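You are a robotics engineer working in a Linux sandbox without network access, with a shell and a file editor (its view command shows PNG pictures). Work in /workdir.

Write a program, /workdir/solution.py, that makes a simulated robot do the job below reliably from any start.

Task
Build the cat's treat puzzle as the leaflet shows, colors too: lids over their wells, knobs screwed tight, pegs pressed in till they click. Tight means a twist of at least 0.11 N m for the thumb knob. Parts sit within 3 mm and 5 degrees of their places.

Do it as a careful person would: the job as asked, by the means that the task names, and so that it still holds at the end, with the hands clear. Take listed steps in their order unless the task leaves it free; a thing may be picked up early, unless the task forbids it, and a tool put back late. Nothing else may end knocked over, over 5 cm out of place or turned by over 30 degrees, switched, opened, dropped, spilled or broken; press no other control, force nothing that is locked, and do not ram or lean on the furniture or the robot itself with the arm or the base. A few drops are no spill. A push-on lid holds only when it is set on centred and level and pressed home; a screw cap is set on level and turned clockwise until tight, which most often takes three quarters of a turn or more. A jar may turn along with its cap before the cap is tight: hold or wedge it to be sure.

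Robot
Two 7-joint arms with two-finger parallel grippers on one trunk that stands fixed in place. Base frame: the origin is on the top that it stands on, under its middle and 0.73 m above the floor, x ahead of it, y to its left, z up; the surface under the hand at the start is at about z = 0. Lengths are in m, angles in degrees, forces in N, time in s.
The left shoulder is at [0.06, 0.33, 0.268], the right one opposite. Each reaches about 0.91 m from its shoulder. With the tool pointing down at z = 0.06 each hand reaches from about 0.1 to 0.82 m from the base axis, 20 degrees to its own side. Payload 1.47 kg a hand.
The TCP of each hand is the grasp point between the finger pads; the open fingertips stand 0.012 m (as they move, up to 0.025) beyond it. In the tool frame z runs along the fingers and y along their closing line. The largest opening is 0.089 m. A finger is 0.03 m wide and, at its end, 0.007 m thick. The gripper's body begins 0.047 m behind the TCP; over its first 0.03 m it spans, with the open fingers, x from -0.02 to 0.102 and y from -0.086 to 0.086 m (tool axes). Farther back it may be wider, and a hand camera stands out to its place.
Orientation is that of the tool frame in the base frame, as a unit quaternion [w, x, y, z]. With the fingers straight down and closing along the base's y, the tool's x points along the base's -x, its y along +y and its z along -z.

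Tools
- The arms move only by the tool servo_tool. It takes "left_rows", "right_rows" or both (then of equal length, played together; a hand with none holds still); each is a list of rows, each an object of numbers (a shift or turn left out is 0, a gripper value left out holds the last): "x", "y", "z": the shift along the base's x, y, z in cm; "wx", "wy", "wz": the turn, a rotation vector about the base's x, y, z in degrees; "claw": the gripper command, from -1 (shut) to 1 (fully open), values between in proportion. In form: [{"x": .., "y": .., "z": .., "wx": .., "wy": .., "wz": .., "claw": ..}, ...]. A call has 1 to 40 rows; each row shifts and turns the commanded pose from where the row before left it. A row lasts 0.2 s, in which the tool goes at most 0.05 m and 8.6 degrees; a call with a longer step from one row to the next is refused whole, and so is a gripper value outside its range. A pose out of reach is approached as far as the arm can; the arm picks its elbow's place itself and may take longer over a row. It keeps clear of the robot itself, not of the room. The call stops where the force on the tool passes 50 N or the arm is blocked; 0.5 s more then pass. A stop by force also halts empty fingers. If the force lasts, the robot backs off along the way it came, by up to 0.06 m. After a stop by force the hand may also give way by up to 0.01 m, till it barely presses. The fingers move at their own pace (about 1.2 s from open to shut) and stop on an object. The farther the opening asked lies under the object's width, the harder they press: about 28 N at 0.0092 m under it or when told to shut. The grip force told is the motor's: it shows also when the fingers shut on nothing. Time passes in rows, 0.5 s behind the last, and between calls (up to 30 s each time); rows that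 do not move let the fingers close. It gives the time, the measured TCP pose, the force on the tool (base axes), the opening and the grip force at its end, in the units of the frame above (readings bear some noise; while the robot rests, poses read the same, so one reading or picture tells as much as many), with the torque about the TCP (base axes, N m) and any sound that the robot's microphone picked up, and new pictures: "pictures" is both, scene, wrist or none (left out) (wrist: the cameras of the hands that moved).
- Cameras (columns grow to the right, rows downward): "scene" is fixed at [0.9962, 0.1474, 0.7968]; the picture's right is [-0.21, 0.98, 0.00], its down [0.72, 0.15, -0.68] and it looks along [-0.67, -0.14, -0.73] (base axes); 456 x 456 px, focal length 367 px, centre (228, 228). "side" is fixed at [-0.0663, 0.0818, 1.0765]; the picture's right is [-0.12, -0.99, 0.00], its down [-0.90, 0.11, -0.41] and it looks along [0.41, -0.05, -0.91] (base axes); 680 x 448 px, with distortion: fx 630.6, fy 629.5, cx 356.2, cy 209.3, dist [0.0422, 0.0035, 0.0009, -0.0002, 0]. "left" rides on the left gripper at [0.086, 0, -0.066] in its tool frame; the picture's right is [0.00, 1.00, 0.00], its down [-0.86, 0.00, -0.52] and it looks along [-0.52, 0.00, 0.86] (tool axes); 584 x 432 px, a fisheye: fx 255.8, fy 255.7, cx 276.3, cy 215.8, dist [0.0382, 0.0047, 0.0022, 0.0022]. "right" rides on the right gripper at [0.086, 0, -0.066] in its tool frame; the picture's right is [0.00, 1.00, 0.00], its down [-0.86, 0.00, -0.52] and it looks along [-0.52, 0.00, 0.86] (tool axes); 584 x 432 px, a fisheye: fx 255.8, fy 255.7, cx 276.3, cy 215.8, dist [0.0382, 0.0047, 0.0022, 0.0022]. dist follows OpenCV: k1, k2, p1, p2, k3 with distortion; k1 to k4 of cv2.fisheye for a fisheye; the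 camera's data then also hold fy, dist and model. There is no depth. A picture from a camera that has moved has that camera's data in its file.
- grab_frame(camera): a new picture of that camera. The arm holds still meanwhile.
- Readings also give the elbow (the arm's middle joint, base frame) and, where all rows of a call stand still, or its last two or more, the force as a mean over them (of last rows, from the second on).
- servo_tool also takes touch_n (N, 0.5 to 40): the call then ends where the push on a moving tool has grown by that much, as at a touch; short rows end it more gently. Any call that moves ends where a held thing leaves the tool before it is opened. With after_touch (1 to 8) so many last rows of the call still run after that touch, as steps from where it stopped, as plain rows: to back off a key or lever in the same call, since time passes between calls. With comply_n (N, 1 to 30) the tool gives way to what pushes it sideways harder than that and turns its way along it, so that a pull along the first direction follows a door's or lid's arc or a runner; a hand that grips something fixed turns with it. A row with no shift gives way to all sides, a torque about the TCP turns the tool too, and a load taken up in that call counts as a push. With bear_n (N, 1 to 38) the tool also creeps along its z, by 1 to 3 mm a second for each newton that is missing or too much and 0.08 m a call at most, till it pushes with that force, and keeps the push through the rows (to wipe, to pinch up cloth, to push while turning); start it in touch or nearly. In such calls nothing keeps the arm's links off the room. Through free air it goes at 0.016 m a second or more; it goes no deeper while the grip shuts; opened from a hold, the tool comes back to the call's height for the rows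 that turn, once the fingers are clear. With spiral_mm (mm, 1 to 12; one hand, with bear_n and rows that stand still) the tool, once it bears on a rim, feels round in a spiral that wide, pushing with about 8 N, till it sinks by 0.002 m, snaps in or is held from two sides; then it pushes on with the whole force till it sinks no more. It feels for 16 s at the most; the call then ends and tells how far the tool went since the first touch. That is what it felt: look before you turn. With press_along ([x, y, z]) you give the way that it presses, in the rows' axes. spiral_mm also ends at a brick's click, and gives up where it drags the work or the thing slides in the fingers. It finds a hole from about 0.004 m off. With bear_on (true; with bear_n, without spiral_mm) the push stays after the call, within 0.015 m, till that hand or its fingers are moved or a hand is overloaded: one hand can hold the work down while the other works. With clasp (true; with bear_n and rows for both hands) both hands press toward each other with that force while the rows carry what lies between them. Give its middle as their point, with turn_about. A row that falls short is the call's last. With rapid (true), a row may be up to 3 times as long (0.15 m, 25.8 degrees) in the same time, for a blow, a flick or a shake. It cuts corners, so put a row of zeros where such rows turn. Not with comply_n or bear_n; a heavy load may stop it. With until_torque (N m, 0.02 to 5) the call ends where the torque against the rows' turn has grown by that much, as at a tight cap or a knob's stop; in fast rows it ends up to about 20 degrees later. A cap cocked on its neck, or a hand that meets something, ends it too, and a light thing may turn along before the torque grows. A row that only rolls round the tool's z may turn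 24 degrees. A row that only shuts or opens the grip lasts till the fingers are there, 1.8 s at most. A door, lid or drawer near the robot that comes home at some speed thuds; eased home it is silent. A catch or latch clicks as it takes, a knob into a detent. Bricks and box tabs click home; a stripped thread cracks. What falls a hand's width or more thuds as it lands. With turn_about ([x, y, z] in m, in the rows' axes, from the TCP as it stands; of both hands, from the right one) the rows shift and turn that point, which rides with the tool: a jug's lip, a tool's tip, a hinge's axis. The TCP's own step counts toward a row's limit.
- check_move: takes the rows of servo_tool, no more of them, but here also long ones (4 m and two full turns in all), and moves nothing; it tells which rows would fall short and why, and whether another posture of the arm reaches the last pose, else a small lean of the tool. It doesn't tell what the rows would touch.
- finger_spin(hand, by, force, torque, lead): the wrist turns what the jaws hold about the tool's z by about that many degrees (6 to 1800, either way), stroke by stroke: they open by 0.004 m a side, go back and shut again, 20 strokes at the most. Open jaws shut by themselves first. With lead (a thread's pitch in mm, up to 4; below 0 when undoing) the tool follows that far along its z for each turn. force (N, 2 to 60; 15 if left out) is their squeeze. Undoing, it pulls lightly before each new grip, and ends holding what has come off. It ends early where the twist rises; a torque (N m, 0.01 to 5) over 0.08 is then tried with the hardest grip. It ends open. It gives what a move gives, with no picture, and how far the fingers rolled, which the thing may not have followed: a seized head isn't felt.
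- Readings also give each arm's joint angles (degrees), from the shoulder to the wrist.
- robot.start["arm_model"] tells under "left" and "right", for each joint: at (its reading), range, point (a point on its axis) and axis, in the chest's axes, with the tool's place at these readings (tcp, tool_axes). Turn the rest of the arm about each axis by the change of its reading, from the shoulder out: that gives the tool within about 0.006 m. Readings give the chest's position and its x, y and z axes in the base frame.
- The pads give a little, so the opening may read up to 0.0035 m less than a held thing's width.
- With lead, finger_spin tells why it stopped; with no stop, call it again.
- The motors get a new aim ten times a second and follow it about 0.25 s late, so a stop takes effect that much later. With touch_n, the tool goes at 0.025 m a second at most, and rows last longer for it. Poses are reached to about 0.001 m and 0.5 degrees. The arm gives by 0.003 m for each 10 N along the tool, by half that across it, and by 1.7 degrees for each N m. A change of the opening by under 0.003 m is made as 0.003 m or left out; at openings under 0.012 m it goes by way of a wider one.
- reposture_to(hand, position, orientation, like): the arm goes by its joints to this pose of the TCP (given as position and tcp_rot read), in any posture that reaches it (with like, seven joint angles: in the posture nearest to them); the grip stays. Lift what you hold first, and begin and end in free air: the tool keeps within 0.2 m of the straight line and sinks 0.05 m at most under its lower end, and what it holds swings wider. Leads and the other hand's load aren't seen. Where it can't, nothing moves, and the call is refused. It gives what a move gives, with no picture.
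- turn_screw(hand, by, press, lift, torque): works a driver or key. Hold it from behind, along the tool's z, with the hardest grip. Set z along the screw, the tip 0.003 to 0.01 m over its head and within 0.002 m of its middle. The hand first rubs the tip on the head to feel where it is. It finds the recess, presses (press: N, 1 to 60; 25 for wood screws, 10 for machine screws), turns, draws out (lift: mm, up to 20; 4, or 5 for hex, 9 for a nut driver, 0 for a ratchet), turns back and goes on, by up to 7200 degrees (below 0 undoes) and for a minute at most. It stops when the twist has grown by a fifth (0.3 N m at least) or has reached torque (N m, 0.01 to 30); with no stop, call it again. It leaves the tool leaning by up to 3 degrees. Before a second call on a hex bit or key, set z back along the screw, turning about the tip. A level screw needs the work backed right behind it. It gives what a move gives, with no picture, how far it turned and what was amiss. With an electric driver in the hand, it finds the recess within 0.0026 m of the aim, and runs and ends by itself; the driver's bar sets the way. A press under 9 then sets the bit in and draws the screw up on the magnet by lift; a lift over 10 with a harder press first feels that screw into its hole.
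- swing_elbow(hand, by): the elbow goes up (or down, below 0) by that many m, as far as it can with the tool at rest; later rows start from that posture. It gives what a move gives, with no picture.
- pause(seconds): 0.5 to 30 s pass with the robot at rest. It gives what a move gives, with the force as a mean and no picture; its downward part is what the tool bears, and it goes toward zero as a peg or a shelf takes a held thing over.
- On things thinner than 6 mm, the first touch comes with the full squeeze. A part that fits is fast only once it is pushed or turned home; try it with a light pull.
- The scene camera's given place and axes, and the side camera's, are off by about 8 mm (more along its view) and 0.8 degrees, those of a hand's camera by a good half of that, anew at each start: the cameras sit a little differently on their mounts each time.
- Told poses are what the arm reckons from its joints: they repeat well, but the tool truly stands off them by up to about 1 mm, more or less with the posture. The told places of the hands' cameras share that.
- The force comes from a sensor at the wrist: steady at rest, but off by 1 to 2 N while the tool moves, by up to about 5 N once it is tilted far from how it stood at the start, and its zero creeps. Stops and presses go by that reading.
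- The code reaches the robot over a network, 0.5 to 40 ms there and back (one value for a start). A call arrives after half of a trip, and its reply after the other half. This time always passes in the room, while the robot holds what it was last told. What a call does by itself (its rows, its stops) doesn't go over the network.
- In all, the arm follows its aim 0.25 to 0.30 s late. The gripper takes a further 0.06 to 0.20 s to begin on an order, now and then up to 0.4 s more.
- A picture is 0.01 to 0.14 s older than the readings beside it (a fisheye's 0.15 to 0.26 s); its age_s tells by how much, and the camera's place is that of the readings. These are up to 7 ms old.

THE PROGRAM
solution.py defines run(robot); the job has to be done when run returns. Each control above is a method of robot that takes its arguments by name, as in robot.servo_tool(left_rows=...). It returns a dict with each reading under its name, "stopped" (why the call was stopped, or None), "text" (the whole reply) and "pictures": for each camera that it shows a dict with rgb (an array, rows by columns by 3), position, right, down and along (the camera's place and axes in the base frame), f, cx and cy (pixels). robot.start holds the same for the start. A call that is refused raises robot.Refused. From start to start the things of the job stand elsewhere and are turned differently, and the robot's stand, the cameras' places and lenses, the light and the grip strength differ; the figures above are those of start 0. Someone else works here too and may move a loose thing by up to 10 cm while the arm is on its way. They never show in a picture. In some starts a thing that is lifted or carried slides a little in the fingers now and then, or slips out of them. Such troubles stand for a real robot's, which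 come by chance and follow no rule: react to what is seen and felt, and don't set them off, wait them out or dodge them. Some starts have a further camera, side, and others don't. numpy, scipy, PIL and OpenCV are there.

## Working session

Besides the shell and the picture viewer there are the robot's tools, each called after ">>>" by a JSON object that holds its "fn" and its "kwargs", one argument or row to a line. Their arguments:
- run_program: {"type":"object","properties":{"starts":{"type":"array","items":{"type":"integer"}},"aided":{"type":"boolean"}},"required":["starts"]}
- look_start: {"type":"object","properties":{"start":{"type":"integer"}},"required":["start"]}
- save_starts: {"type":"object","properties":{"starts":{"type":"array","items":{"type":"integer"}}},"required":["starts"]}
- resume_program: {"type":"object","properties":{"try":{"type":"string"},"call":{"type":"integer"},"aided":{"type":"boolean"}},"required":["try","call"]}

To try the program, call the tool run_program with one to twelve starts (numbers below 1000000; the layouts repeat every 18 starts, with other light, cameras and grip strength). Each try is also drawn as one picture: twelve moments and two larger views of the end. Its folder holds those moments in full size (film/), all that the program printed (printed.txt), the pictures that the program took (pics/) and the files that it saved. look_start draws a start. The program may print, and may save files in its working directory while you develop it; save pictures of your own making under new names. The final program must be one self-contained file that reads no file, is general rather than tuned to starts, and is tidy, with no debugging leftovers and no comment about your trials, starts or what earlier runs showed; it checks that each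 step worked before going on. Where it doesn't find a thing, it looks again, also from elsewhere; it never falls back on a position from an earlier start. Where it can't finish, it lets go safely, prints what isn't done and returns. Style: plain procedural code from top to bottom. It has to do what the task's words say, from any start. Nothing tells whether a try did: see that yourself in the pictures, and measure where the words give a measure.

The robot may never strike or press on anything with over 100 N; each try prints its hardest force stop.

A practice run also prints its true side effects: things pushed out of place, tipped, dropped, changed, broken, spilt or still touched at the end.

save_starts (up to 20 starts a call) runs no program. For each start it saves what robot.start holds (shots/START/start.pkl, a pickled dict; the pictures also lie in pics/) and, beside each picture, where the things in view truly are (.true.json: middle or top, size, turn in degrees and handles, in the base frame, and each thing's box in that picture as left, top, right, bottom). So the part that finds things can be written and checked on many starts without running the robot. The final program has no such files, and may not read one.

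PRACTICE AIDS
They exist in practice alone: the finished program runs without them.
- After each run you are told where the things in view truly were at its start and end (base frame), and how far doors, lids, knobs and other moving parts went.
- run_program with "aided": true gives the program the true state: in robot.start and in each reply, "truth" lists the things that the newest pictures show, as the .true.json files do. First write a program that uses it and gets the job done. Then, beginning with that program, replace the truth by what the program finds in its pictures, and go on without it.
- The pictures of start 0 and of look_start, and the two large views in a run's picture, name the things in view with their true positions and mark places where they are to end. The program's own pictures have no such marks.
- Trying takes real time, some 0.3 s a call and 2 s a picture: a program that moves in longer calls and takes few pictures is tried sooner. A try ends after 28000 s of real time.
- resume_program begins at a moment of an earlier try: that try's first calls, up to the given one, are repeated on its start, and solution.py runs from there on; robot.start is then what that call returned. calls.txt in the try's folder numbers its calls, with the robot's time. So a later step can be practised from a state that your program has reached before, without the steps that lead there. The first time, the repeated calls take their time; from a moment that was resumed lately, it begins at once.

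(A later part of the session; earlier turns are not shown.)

```bash
cd /workdir/w; ls -la . src; wc -l src/*; cat src/00_head.py src/05_kinds.py
```

```text
.:
total 1310892
drwxr-xr-x 3 agent agent       4096 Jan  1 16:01 .
drwxr-xr-x 7 agent agent       4096 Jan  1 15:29 ..
-rw-r--r-- 1 agent agent        606 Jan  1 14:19 a.py
-rw-r--r-- 1 agent agent        429 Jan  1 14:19 b.py
-rw-r--r-- 1 agent agent       2881 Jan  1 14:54 ba.py
-rw-r--r-- 1 agent agent       1628 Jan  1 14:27 base.py
-rw-r--r-- 1 agent agent        293 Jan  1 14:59 cal0.pkl
-rw-r--r-- 1 agent agent   31060601 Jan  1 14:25 d0.pkl
-rw-r--r-- 1 agent agent   27325061 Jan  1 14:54 d1.pkl
-rw-r--r-- 1 agent agent   29558061 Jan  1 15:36 data0.pkl
-rw-r--r-- 1 agent agent   28800234 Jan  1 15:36 data12.pkl
-rw-r--r-- 1 agent agent   29558061 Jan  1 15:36 data5.pkl
-rw-r--r-- 1 agent agent       1876 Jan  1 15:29 dev_collect.py
-rw-r--r-- 1 agent agent 1068569235 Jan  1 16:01 fits.pkl
-rw-r--r-- 1 agent agent       1284 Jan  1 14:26 geo.py
-rw-r--r-- 1 agent agent       1104 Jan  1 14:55 kin.py
-rw-r--r-- 1 agent agent       3646 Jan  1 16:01 lib.py
-rw-r--r-- 1 agent agent    2402667 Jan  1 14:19 m_left_0.png
-rw-r--r-- 1 agent agent    2349527 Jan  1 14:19 m_left_1.png
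-rw-r--r-- 1 agent agent    2274142 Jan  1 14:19 m_left_2.png
-rw-r--r-- 1 agent agent    2243894 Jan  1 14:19 m_right_0.png
-rw-r--r-- 1 agent agent    2279354 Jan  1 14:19 m_right_1.png
-rw-r--r-- 1 agent agent    2220245 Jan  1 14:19 m_right_2.png
-rw-r--r-- 1 agent agent    2160479 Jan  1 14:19 m_scene_0.png
-rw-r--r-- 1 agent agent    2174013 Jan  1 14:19 m_scene_1.png
-rw-r--r-- 1 agent agent    2251853 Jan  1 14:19 m_scene_2.png
-rw-r--r-- 1 agent agent    2950096 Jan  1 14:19 m_side_0.png
-rw-r--r-- 1 agent agent    2868021 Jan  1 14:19 m_side_1.png
-rw-r--r-- 1 agent agent    2871336 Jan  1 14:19 m_side_2.png
-rwxr-xr-x 1 agent agent        121 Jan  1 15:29 mk.sh
-rw-r--r-- 1 agent agent        576 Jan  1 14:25 mont.py
drwxr-xr-x 2 agent agent       4096 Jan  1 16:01 src
-rw-r--r-- 1 agent agent       1004 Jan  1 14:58 t1.py
-rw-r--r-- 1 agent agent       1446 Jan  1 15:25 t2.py
-rw-r--r-- 1 agent agent        479 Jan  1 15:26 t3.py
-rw-r--r-- 1 agent agent        458 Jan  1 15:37 t4.py
-rw-r--r-- 1 agent agent        601 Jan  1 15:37 t5.py
-rw-r--r-- 1 agent agent        797 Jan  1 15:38 t6.py
-rw-r--r-- 1 agent agent       3159 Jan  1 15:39 t7.py
-rw-r--r-- 1 agent agent        670 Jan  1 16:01 t8.py
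-rw-r--r-- 1 agent agent     527968 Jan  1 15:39 v.png
-rw-r--r-- 1 agent agent    2005985 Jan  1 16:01 v0.png
-rw-r--r-- 1 agent agent    1851200 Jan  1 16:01 v12.png
-rw-r--r-- 1 agent agent    1511950 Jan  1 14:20 v2.png
-rw-r--r-- 1 agent agent    2120353 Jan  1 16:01 v5.png
-rw-r--r-- 1 agent agent   90258176 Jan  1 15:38 vs.pkl

src:
total 68
drwxr-xr-x 2 agent agent  4096 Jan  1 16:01 .
drwxr-xr-x 3 agent agent  4096 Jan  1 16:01 ..
-rw-r--r-- 1 agent agent  5601 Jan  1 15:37 00_head.py
-rw-r--r-- 1 agent agent  3954 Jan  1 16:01 05_kinds.py
-rw-r--r-- 1 agent agent  5094 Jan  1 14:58 10_arm.py
-rw-r--r-- 1 agent agent  9615 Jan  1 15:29 20_cam.py
-rw-r--r-- 1 agent agent 10073 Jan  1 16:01 30_scene.py
-rw-r--r-- 1 agent agent 13007 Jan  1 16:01 40_parts.py
  149 src/00_head.py
   59 src/05_kinds.py
  127 src/10_arm.py
  205 src/20_cam.py
  222 src/30_scene.py
  242 src/40_parts.py
 1004 total
"""Builds the cat's treat puzzle in the order of its leaflet.

The hand cameras are calibrated on the holes of the puzzle base. Each part is then found by its
colour, measured by fitting its shape to two pictures, gripped where the hand is clear, measured
again between the fingers, set in by touch and checked. Pegs lie on their sides, so one hand picks
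them up and passes them head first to the other, which presses them in.

Lengths are in m and angles in degrees. A pose is a pair (position, rotation matrix).
"""
import itertools

import cv2
import numpy as np
from scipy.ndimage import map_coordinates
from scipy.optimize import least_squares
from scipy.spatial.transform import Rotation

HANDS = ("left", "right")
OTHER = {"left": "right", "right": "left"}
SIDE = {"left": 1.0, "right": -1.0}
UP = np.array([0.0, 0.0, 1.0])
DOWN = np.diag([-1.0, 1.0, -1.0])
FULL_OPENING = 0.0888
CAMERA_IN_TOOL = np.array([0.086, 0.0, -0.066])
CAMERA_AXIS = np.array([-0.518, 0.0, 0.855])

# The puzzle base, about the middle of its top: x away from the robot, y to the left.
BASE_THICKNESS = 0.024
SOCKETS = [(0.068, 0.112), (0.068, 0.032)]
PEG_HOLES = [(0.072, -0.040), (0.072, -0.120), (0.040, -0.080), (0.005, -0.120)]
LID_WELLS = [(0.002, 0.082), (0.002, -0.015)]
STUDS = [(0.002, 0.124), (0.002, 0.027)]
CUP_WELLS = [(-0.062, 0.100), (-0.062, 0.020), (-0.062, -0.060)]
BASE = (np.array([0.100, 0.150]),
        [(xy, 0.0103, "square") for xy in SOCKETS] + [(xy, 0.0062, "round") for xy in PEG_HOLES]
        + [(xy, 0.0158, "round") for xy in LID_WELLS] + [(xy, 0.0216, "round") for xy in CUP_WELLS])

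# The project board and what belongs to it, about the middle of its mat.
MAT_HALF = np.array([0.185, 0.400])
MAT_THICKNESS = 0.009
RACK = (np.array([0.020, 0.0925]), [((0.0, y), 0.0066, "round") for y in (-0.0675, -0.0225, 0.0225, 0.0675)])
RACK_TOP = np.array([0.115, -0.2825, 0.016])
STAND_HALF = np.array([0.020, 0.065])
STAND_TOP = np.array([0.115, 0.265, 0.016])
LEAFLET_FOOT = np.array([0.2, 0.0, -0.008])
LEAFLET_LEAN = 29.6

state = {}


# ---------------------------------------------------------------- geometry

def unit(v):
    return v / (np.linalg.norm(v, axis=-1, keepdims=True) + 1e-12)


def turn(*degrees):
    """The rotation matrix of a rotation vector."""
    return cv2.Rodrigues(np.radians(np.array(degrees, float).ravel()))[0]


def turn_between(first, second):
    """The rotation vector that takes one orientation to another."""
    return np.degrees(Rotation.from_matrix(second @ first.T).as_rotvec())


def heading(v):
    return np.degrees(np.arctan2(v[1], v[0]))


def tilt_of(axis):
    return np.degrees(np.arccos(np.clip(axis[2], -1, 1)))


def wrapped(angle, period=360.0):
    return (angle + period / 2) % period - period / 2


def pointing(yaw, pitch=0.0):
    """Fingers down, turned by yaw; a positive pitch lowers the camera's side of the hand."""
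    return turn(0, 0, yaw) @ turn(0, -pitch, 0) @ DOWN


def placed(pose, points):
    return np.asarray(points) @ pose[1].T + pose[0]


def chained(outer, inner):
    return placed(outer, inner[0]), outer[1] @ inner[1]


def inverse(pose):
    return -pose[1].T @ pose[0], pose[1].T


def shifted(pose, by):
    return pose[0] + by, pose[1]


def nudged(pose, change):
    """The pose shifted by change[:3] and turned about its own origin by change[3:] (radians)."""
    return pose[0] + change[:3], cv2.Rodrigues(np.array(change[3:6], float))[0] @ pose[1]


def ring(radius, z=0.0, count=36, centre=(0.0, 0.0)):
    t = np.arange(count) * 2 * np.pi / count
    return np.c_[centre[0] + radius * np.cos(t), centre[1] + radius * np.sin(t), np.full(count, z)]


def box_points(low, high, spacing):
    """Points on the faces of a box."""
    axes = [np.linspace(min(a, b), max(a, b), 2 + int(abs(b - a) / spacing)) for a, b in zip(low, high)]
    grid = np.stack(np.meshgrid(*axes, indexing="ij"), -1)
    outer = np.ones(grid.shape[:3], bool)
    outer[1:-1, 1:-1, 1:-1] = False
    return grid[outer]


def lathe(*profile):
    """Points of a round body about z, from pairs of radius and height."""
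    return np.vstack([ring(radius, z) for radius, z in profile])


def rod(radius, start, end, z):
    """Points of a round bar along x."""
    return lathe((radius, start), (radius, end))[:, [2, 0, 1]] + [0, 0, z]


def fingertip(opening):
    """How far the fingertips stand beyond the TCP."""
    return 0.025 - 0.0547 + np.sqrt(0.0547 ** 2 - ((opening - 0.018) / 2) ** 2)


def hand_boxes(opening):
    """The gripper as boxes (low corner, high corner) in the tool frame; the fingers come first."""
    tip, inner, outer = fingertip(opening), opening / 2, 0.053 + 0.39 * opening
    middle = (inner + 0.02 + outer) / 2
    finger = [((-0.015, inner, tip - 0.045), (0.015, inner + 0.007, tip)),
              ((-0.008, inner + 0.007, tip - 0.045), (0.008, inner + 0.014, tip - 0.011)),
              ((-0.016, inner + 0.001, tip - 0.065), (0.016, inner + 0.020, tip - 0.037)),
              ((-0.009, inner + 0.020, -0.075), (0.009, middle, tip - 0.048)),
              ((-0.009, middle, -0.080), (0.009, outer, tip - 0.062))]
    boxes = [(np.array(low) * [1, s, 1], np.array(high) * [1, s, 1]) for low, high in finger for s in (1, -1)]
    body = [((-0.027, -0.056, -0.100), (0.027, 0.056, -0.045)), ((-0.040, -0.053, -0.200), (0.040, 0.053, -0.100)),
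            ((-0.060, -0.025, -0.122), (-0.030, 0.025, -0.080)), ((0.072, -0.017, -0.100), (0.110, 0.017, -0.050)),
            ((-0.050, -0.050, -0.295), (0.050, 0.050, -0.200))]
    return boxes + [(np.array(low), np.array(high)) for low, high in body]


# ---------------------------------------------------------------- the parts
# A part's frame has its origin under the part and z up as it is built in. "pieces" are convex, each
# with its colour (None: the part's own); "holes" are rims (middle, radius) round a dark inside;
# "rests" are the ways it can lie (orientation, yaws to try); "area" is about what a camera sees of its colour;
# "solids" (middle, half sizes, round) stand for the part in tests of clearance and sight.

TENON = 0.012
LID_HOLE = 0.042
AXLE_HEIGHT = 0.050
UPRIGHT, ON_SIDE, ON_HEAD = np.eye(3), turn(90, 0, 0), turn(180, 0, 0)
ALL_ROUND, HALF_ROUND = range(0, 360, 15), range(0, 180, 15)


def peg_kind(length, colour):
    head = [(0.002 + 0.007 * np.cos(a), length - 0.007 + 0.007 * np.sin(a)) for a in np.radians([0, 22, 45, 68, 90])]
    return {"colours": [colour] * 2, "height": length, "width": 0.018, "holes": [],
            "rests": [(ON_SIDE, ALL_ROUND)], "area": 0.018 * (length - TENON),
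            "pieces": [(None, lathe((0.009, TENON), *head)),
                       ("wood", lathe((0.005, 0), (0.006, 0.0015), (0.006, TENON)))],
            "solids": [((0, 0, (length + TENON) / 2 - 0.001), (0.009, 0.009, (length - TENON) / 2 - 0.001), True),
                       ((0, 0, length / 2), (0.006, 0.006, length / 2), True)]}


KINDS = {
    "lid": {"colours": ["teal"] * 2, "height": 0.012, "width": 0.041, "holes": [((LID_HOLE, 0, 0.012), 0.0046)],
            "rests": [(UPRIGHT, ALL_ROUND)], "area": 0.0024,
            "pieces": [(None, np.vstack([ring(radius, z, 48, (x, 0)) for radius, x in ((0.0205, 0), (0.0115, LID_HOLE))
                                         for z in (0, 0.012)]))],
            "solids": [((x, 0, 0.006), (radius, radius, 0.006), True)
                       for x, radius in ((0, 0.0205), (0.014, 0.0175), (0.028, 0.0145), (LID_HOLE, 0.0115))]},
    "knob": {"colours": ["white"] * 2, "height": 0.020, "width": 0.028, "holes": [],
             "rests": [(UPRIGHT, [0])], "area": 0.0008,
             "pieces": [(None, lathe((0.0137, 0), (0.0137, 0.020)))],
             "solids": [((0, 0, 0.010), (0.014, 0.014, 0.010), True)]},
    "cup": {"colours": ["red", "yellow", "blue"], "height": 0.038, "width": 0.042, "holes": [((0, 0, 0.038), 0.017)],
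            "rests": [(UPRIGHT, [0])], "area": 0.0019,
            "pieces": [(None, lathe((0.021, 0), (0.021, 0.038)))],
            "solids": [((0, 0, 0.019), (0.021, 0.021, 0.019), True)]},
    "short peg": peg_kind(0.050, "orange"),
    "tall peg": peg_kind(0.067, "green"),
    "post": {"colours": ["brown"] * 2, "height": 0.100, "width": 0.020, "holes": [],
             "rests": [(UPRIGHT, HALF_ROUND)], "area": 0.0015, "guesses": 6,
             "pieces": [(None, box_points((-0.01, -0.01, 0), (0.01, 0.01, 0.082), 1))]
             + [(None, box_points((-0.01, s * 0.005, 0.082), (0.01, s * 0.01, 0.100), 1)) for s in (1, -1)],
             "solids": [((0, 0, 0.041), (0.01, 0.01, 0.041), False)]
             + [((0, s * 0.0075, 0.091), (0.01, 0.0025, 0.009), False) for s in (1, -1)]},
    "drum": {"colours": ["purple"], "height": 0.072, "width": 0.042, "holes": [((0, 0, 0.072), 0.006)],
             "rests": [(UPRIGHT, HALF_ROUND)], "area": 0.0012, "guesses": 6,
             "pieces": [(None, lathe((0.020, 0), (0.020, 0.064))), ("white", lathe((0.021, 0.064), (0.021, 0.072)))]
             + [("wood", rod(0.004, s * 0.029, s * 0.053, AXLE_HEIGHT)) for s in (1, -1)]
             + [("wood", rod(0.007, s * 0.020, s * 0.029, AXLE_HEIGHT)) for s in (1, -1)],
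             "solids": [((0, 0, 0.032), (0.020, 0.020, 0.032), True), ((0, 0, 0.068), (0.021, 0.021, 0.004), True),
                        ((0, 0, AXLE_HEIGHT), (0.053, 0.003, 0.003), False)]},
}
for shape in KINDS.values():
    shape["outline"] = np.vstack([points[::1 + len(points) // 40] for _, points in shape["pieces"]])
    shape["middle"] = (shape["outline"].min(0) + shape["outline"].max(0)) / 2
```

```bash
cd /workdir/w; cat src/10_arm.py src/20_cam.py
```

```text
# ---------------------------------------------------------------- arms

def command(name, **arguments):
    """Calls a control of the robot and keeps its readings."""
    reply = getattr(state["robot"], name)(**arguments)
    if "left_position" in reply:
        state["reading"] = reply
    return reply


def reading(hand, name):
    return np.array(state["reading"][f"{hand}_{name}"], float)


def tool_pose(hand):
    w, x, y, z = reading(hand, "tcp_rot")
    return reading(hand, "position"), Rotation.from_quat([x, y, z, w]).as_matrix()


def opening_of(hand):
    return float(reading(hand, "width"))


def claw_for(opening):
    return float(np.clip(2 * opening / FULL_OPENING - 1, -1, 1))


def arm_at(hand, joints):
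    """The tool's pose, and a point and the axis of each joint, for these joint angles."""
    model = state["robot"].start["arm_model"][hand]
    frame, points, axes = state["chest"], [], []
    for point, axis, angle in zip(model["point"], model["axis"], np.asarray(joints) - model["at"]):
        point, axis = np.array(point), unit(np.array(axis))
        points.append(placed(frame, point))
        axes.append(frame[1] @ axis)
        rotation = turn(axis * angle)
        frame = chained(frame, (point - rotation @ point, rotation))
    return chained(frame, (np.array(model["tcp"]), np.array(model["tool_axes"]).T)), np.array(points), np.array(axes)


def joint_room(hand, joints):
    """Each joint's distance from the nearer end of its range."""
    limits = np.array(state["robot"].start["arm_model"][hand]["range"])
    return np.minimum(joints - limits[:, 0], limits[:, 1] - joints)


def joints_for(hand, pose, seed):
    """Joint angles near the seed that reach the pose, the last one wound into its range, or None."""
    joints = np.array(seed, float)
    for _ in range(40):
        tool, points, axes = arm_at(hand, joints)
        error = np.r_[pose[0] - tool[0], 0.25 * np.radians(turn_between(tool[1], pose[1]))]
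        if np.linalg.norm(error) < 5e-4:
            joints[6] = wrapped(joints[6])
            return joints
        jacobian = np.c_[np.cross(axes, tool[0] - points), 0.25 * axes].T
        step = np.degrees(jacobian.T @ np.linalg.solve(jacobian @ jacobian.T + 2e-4 * np.eye(6), error))
        joints += step * min(1.0, 25.0 / np.abs(step).max())
    return None


def easy_joints(hand, pose):
    """The posture with the elbow up that reaches the pose, or None."""
    shoulder = arm_at(hand, np.zeros(7))[1][0]
    wrist = placed(pose, [0, 0, -0.247])
    bearing = -SIDE[hand] * heading(wrist - shoulder)
    seed = np.array([bearing + 15, -10, -15, 130, 0, 60, 0.0])
    tool, _, axes = arm_at(hand, seed)
    x = tool[1].T @ pose[1][:, 0]
    seed[6] = np.sign(axes[6] @ tool[1][:, 2]) * heading(x)
    return joints_for(hand, pose, seed)


def as_row(shift, rotation):
    return dict(zip(("x", "y", "z", "wx", "wy", "wz"), map(float, np.r_[100 * shift, rotation])))


def rows_through(poses, step=0.03, swing=7.0, ease=True):
    """Rows along straight lines through the poses, slower at both ends of each line."""
    rows = []
    for start, end in zip(poses, poses[1:]):
        shift, rotation = end[0] - start[0], turn_between(start[1], end[1])
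        count = int(np.ceil(max(np.linalg.norm(shift) / step, np.linalg.norm(rotation) / swing, 1e-6)))
        shares = np.r_[0.5, np.ones(count - 1), 0.5] if ease and count > 1 else np.ones(count)
        rows += [as_row(shift * share, rotation * share) for share in shares / shares.sum()]
    return rows


def play(hand, rows, **options):
    """Runs any number of rows; tells why they stopped early, or None."""
    for first in range(0, len(rows), 40):
        stopped = command("servo_tool", **{f"{hand}_rows": rows[first:first + 40]}, **options)["stopped"]
        if stopped:
            return stopped
    return None


def move(hand, *poses, step=0.03, swing=7.0, opening=None, **options):
    rows = rows_through([tool_pose(hand), *poses], step, swing, ease="touch_n" not in options)
    if opening is not None:
        rows[0]["claw"] = claw_for(opening)
    return play(hand, rows, **options)


def set_opening(hand, opening):
    command("servo_tool", **{f"{hand}_rows": [{"claw": claw_for(opening)}]})


def in_reach(hand, *poses):
    """Whether the arm, from its present posture, can follow straight lines through the poses."""
    rows = rows_through([tool_pose(hand), *poses], step=1.0, swing=90.0, ease=False)
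    return "fall short" not in command("check_move", **{f"{hand}_rows": rows})["text"]


def winding(hand, start, end, joints):
    """Poses from start to end that turn the hand the way its last joint allows, and the joints there."""
    goal = joints_for(hand, end, joints)
    if goal is None:
        goal = easy_joints(hand, end)
    if goal is None:
        return [end], joints
    count = 1 + int(np.abs(goal - joints).max() / 100)
    between = [(start[0] + share * (end[0] - start[0]), arm_at(hand, joints + share * (goal - joints))[0][1])
               for share in np.arange(1, count) / count]
    return between + [end], goal


# ---------------------------------------------------------------- cameras

def as_view(hand, picture):
    """A hand camera's picture, with the camera's pose as told and the hand's pose and opening."""
    u, _, v = np.linalg.svd(np.array([picture["right"], picture["down"], picture["along"]]).T)
    view = dict(picture, hand=hand, told=(np.array(picture["position"]), u @ v), tool=tool_pose(hand),
                opening=opening_of(hand))
    return mounted(view, state["mount"][hand])


def mounted(view, mount):
    """The view with its camera corrected by a shift and a turn in the camera's own axes."""
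    return dict(view, pose=chained(view["told"], nudged((np.zeros(3), np.eye(3)), mount)))


def shoot(hand):
    command("pause", seconds=0.6)
    return as_view(hand, command("grab_frame", camera=hand)["pictures"][hand])


def fisheye_gain(view, angle):
    return np.polyval(np.r_[view["dist"][::-1], 1.0], angle ** 2)


def pixels_of(view, points):
    local = (np.asarray(points) - view["pose"][0]) @ view["pose"][1]
    radius = np.hypot(local[..., 0], local[..., 1]) + 1e-12
    angle = np.arctan2(radius, local[..., 2])
    scale = (angle * fisheye_gain(view, angle) / radius)[..., None]
    return local[..., :2] * scale * [view["f"], view["fy"]] + [view["cx"], view["cy"]]


def rays_of(view, pixels):
    flat = (np.asarray(pixels, float) - [view["cx"], view["cy"]]) / [view["f"], view["fy"]]
    radius = np.linalg.norm(flat, axis=-1, keepdims=True) + 1e-12
    angle = radius
    for _ in range(6):
        angle = radius / fisheye_gain(view, angle)
    return np.concatenate([flat / radius * np.sin(angle), np.cos(angle)], -1) @ view["pose"][1].T


def points_at_height(view, pixels, z):
    rays = rays_of(view, pixels)
    return view["pose"][0] + rays * ((z - view["pose"][0][2]) / np.minimum(rays[..., 2:], -1e-3))


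def paint_hull(mask, view, points, value=1):
    """Fills the outline of those points that lie before the camera."""
    points = points[unit(points - view["pose"][0]) @ view["pose"][1][:, 2] > 0.1]
    if len(points) > 2:
        cv2.fillConvexPoly(mask, cv2.convexHull(np.round(pixels_of(view, points)).astype(np.int32)), value)


def open_pixels(view, margin=3):
    """The pixels inside the lens circle that the camera's own hand does not hide."""
    height, width = view["rgb"].shape[:2]
    rows, columns = np.mgrid[:height, :width]
    hidden = (np.hypot(columns - view["cx"], rows - view["cy"]) > 1.1 * view["f"]).astype(np.uint8)
    for low, high in hand_boxes(view["opening"])[:11]:
        paint_hull(hidden, view, placed(view["tool"], box_points(low, high, 0.02)))
    hidden[[0, -1]] = 1
    hidden[:, [0, -1]] = 1
    return cv2.dilate(hidden, np.ones((2 * margin + 1,) * 2, np.uint8)) == 0


def sampled(image, pixels):
    """The image at these pixels, interpolated; 0 outside."""
    where = [pixels[..., 1], pixels[..., 0]]
    if image.ndim == 2:
        return map_coordinates(image.astype(np.float32), where, order=1)
    return np.stack([map_coordinates(image[..., k].astype(np.float32), where, order=1) for k in range(3)], -1)


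def edges_near(image, pixels, normals, reach):
    """Where the image rises most steeply along each normal, how steeply, and whether within reach."""
    offsets = np.arange(-reach - 0.5, reach + 0.51, 0.5)
    profile = sampled(image, pixels[:, None] + offsets[:, None] * normals[:, None])
    slope = profile[:, 2:] - profile[:, :-2]
    best = slope.argmax(1)
    inner = np.clip(best, 1, slope.shape[1] - 2)
    before, peak, after = (slope[np.arange(len(best)), inner + k] for k in (-1, 0, 1))
    fine = np.clip(0.5 * (before - after) / np.minimum(before - 2 * peak + after, -1e-9), -1, 1)
    return pixels + (offsets[inner + 1] + 0.5 * fine)[:, None] * normals, peak, best == inner


def looking_at(target, distance, yaw, pitch):
    """The tool's pose that puts the target in the middle of its camera's picture."""
    rotation = pointing(yaw, pitch)
    return np.asarray(target) - rotation @ (CAMERA_IN_TOOL + distance * CAMERA_AXIS), rotation


# ---------------------------------------------------------------- wooden plates with holes: the base and the rack

def on_base(xy, z=0.0):
    return placed(state["base"], [xy[0], xy[1], z])


def rim_of(centre, half, shape):
    """Points on the rim of an opening, and the directions from there onto the wood."""
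    if shape == "round":
        outward = ring(1.0, count=24)
        return outward * half + [*centre, 0], outward
    half = np.r_[np.ones(2) * half, 0]
    sides = ring(1.0, count=4).round()
    along = np.linspace(-0.7, 0.7, 6) if half[1] < 0.05 else np.linspace(-0.85, 0.85, 18)
    points = [(side + s * np.cross(UP, side)) * half + [*centre, 0] for side in sides for s in along]
    return np.array(points), np.repeat(sides, len(along), 0)


def rims_of(plate):
    rims = [rim_of(*opening) for opening in plate[1]]
    points, outward = rim_of((0, 0), plate[0], "square")
    return np.vstack([r[0] for r in rims] + [points]), np.vstack([r[1] for r in rims] + [-outward])


def wood_at(plate, xy):
    """1 where a point in the plane of the plate's top lies on its wood, else 0."""
    wood = (np.abs(xy) < plate[0]).all(-1)
    for centre, half, shape in plate[1]:
        wood &= np.linalg.norm(xy - centre, ord=2 if shape == "round" else np.inf, axis=-1) > half
    return wood.astype(np.float32)


def detail_of(image, weight, blur=6):
    """The image less its local mean, where it has weight."""
    mean = cv2.GaussianBlur(image * weight, (0, 0), blur) / (cv2.GaussianBlur(weight, (0, 0), blur) + 1e-3)
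    return (image - mean) * weight


def match_plate(view, plate, centre, span, yaws, heights):
    """The pose at which the plate's pattern of holes best matches the picture, and how well."""
    cell = 0.002
    redness = np.log(view["rgb"][..., 0] + 12.0)
    usable = open_pixels(view, margin=10)
    reach = np.arange(-96, 97) * cell
    local = np.stack(np.meshgrid(reach, reach, indexing="ij"), -1)
    patterns = []
    for yaw in yaws:
        xy = local @ turn(0, 0, yaw)[:2, :2]
        patterns.append(detail_of(wood_at(plate, xy), (np.abs(xy) < plate[0] + 0.008).all(-1).astype(np.float32)))
    wide = np.arange(-96 - int(span / cell), 97 + int(span / cell)) * cell
    best = (None, -1.0)
    for z in heights:
        grid = np.stack(np.meshgrid(centre[0] + wide, centre[1] + wide, [z], indexing="ij"), -1)[:, :, 0]
        pixels = pixels_of(view, grid)
        detail = np.tanh(3 * detail_of(sampled(redness, pixels), sampled(usable, pixels)))
        for yaw, pattern in zip(yaws, patterns):
            scores = cv2.matchTemplate(detail, pattern, cv2.TM_CCORR) / (pattern ** 2).sum()
            i, j = np.unravel_index(scores.argmax(), scores.shape)
            if scores[i, j] > best[1]:
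                best = ((grid[i + 96, j + 96], turn(0, 0, yaw)), float(scores[i, j]))
    return best


def rim_edges(view, pose, rims, reach, usable):
    """The rim points that show as an edge in the picture: (points, their pixels, the edges' normals)."""
    points, outward = rims
    pixels = pixels_of(view, placed(pose, points))
    along = unit(pixels_of(view, placed(pose, points + 1e-4 * np.cross(outward, UP))) - pixels)
    normals = along[:, ::-1] * [1, -1]
    normals *= np.sign(((pixels_of(view, placed(pose, points + 1e-4 * outward)) - pixels) * normals).sum(1))[:, None]
    red = cv2.GaussianBlur(view["rgb"][..., 0].astype(np.float32), (0, 0), 0.7)
    found, slope, within = edges_near(red, pixels, normals, reach)
    keep = within & (slope > 1 + 0.05 * sampled(red, found + 2 * normals)) & (sampled(usable, pixels) > 0.99)
    return points[keep], found[keep], normals[keep]


def rim_errors(view, pose, edges):
    points, found, normals = edges
    return ((pixels_of(view, placed(pose, points)) - found) * normals).sum(1)


def fit_rims(view, pose, rims, usable, reaches, stiffness):
    """Moves the pose till the rims lie on the picture's edges; gives it and the edges that agree."""
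    change = np.zeros(6)
    for reach in reaches:
        edges = rim_edges(view, nudged(pose, change), rims, reach, usable)
        change = least_squares(lambda c: np.r_[rim_errors(view, nudged(pose, c), edges), c * stiffness], change,
                               loss="cauchy", f_scale=max(0.3, reach / 6), x_scale=1e-3, max_nfev=25).x
    pose = nudged(pose, change)
    agree = np.abs(rim_errors(view, pose, edges)) < 0.7
    return pose, tuple(part[agree] for part in edges)


def fit_mount(hand, sightings):
    """Solves for the camera's place on its hand, and for the base's pose as this arm reckons it."""
    def errors(values):
        pose = nudged(state["base"], values[6:])
        misses = [rim_errors(mounted(view, values[:6]), pose, edges) for view, edges in sightings]
        return np.concatenate(misses + [values[:6] * 20, values[9:11] * 1000])

    fit = least_squares(errors, np.zeros(12), loss="soft_l1", f_scale=0.3, x_scale=1e-3)
    state["mount"][hand] = fit.x[:6]
    return nudged(state["base"], fit.x[6:]), float(np.median(np.abs(fit.fun)))


def sight_base(view):
    """The base's rims in a picture from a camera that may not be calibrated yet, or None."""
    (position, rotation), yaw = state["base"], heading(state["base"][1][:, 0])
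    pose, score = match_plate(view, BASE, position, 0.03, yaw + np.arange(-3, 3.1, 1.5),
                             position[2] + np.arange(-0.012, 0.0121, 0.004))
    pose, edges = fit_rims(view, pose, rims_of(BASE), open_pixels(view, margin=14), (6, 4, 3, 2), 10)
    return (pose, edges) if len(edges[0]) > 130 else None
```

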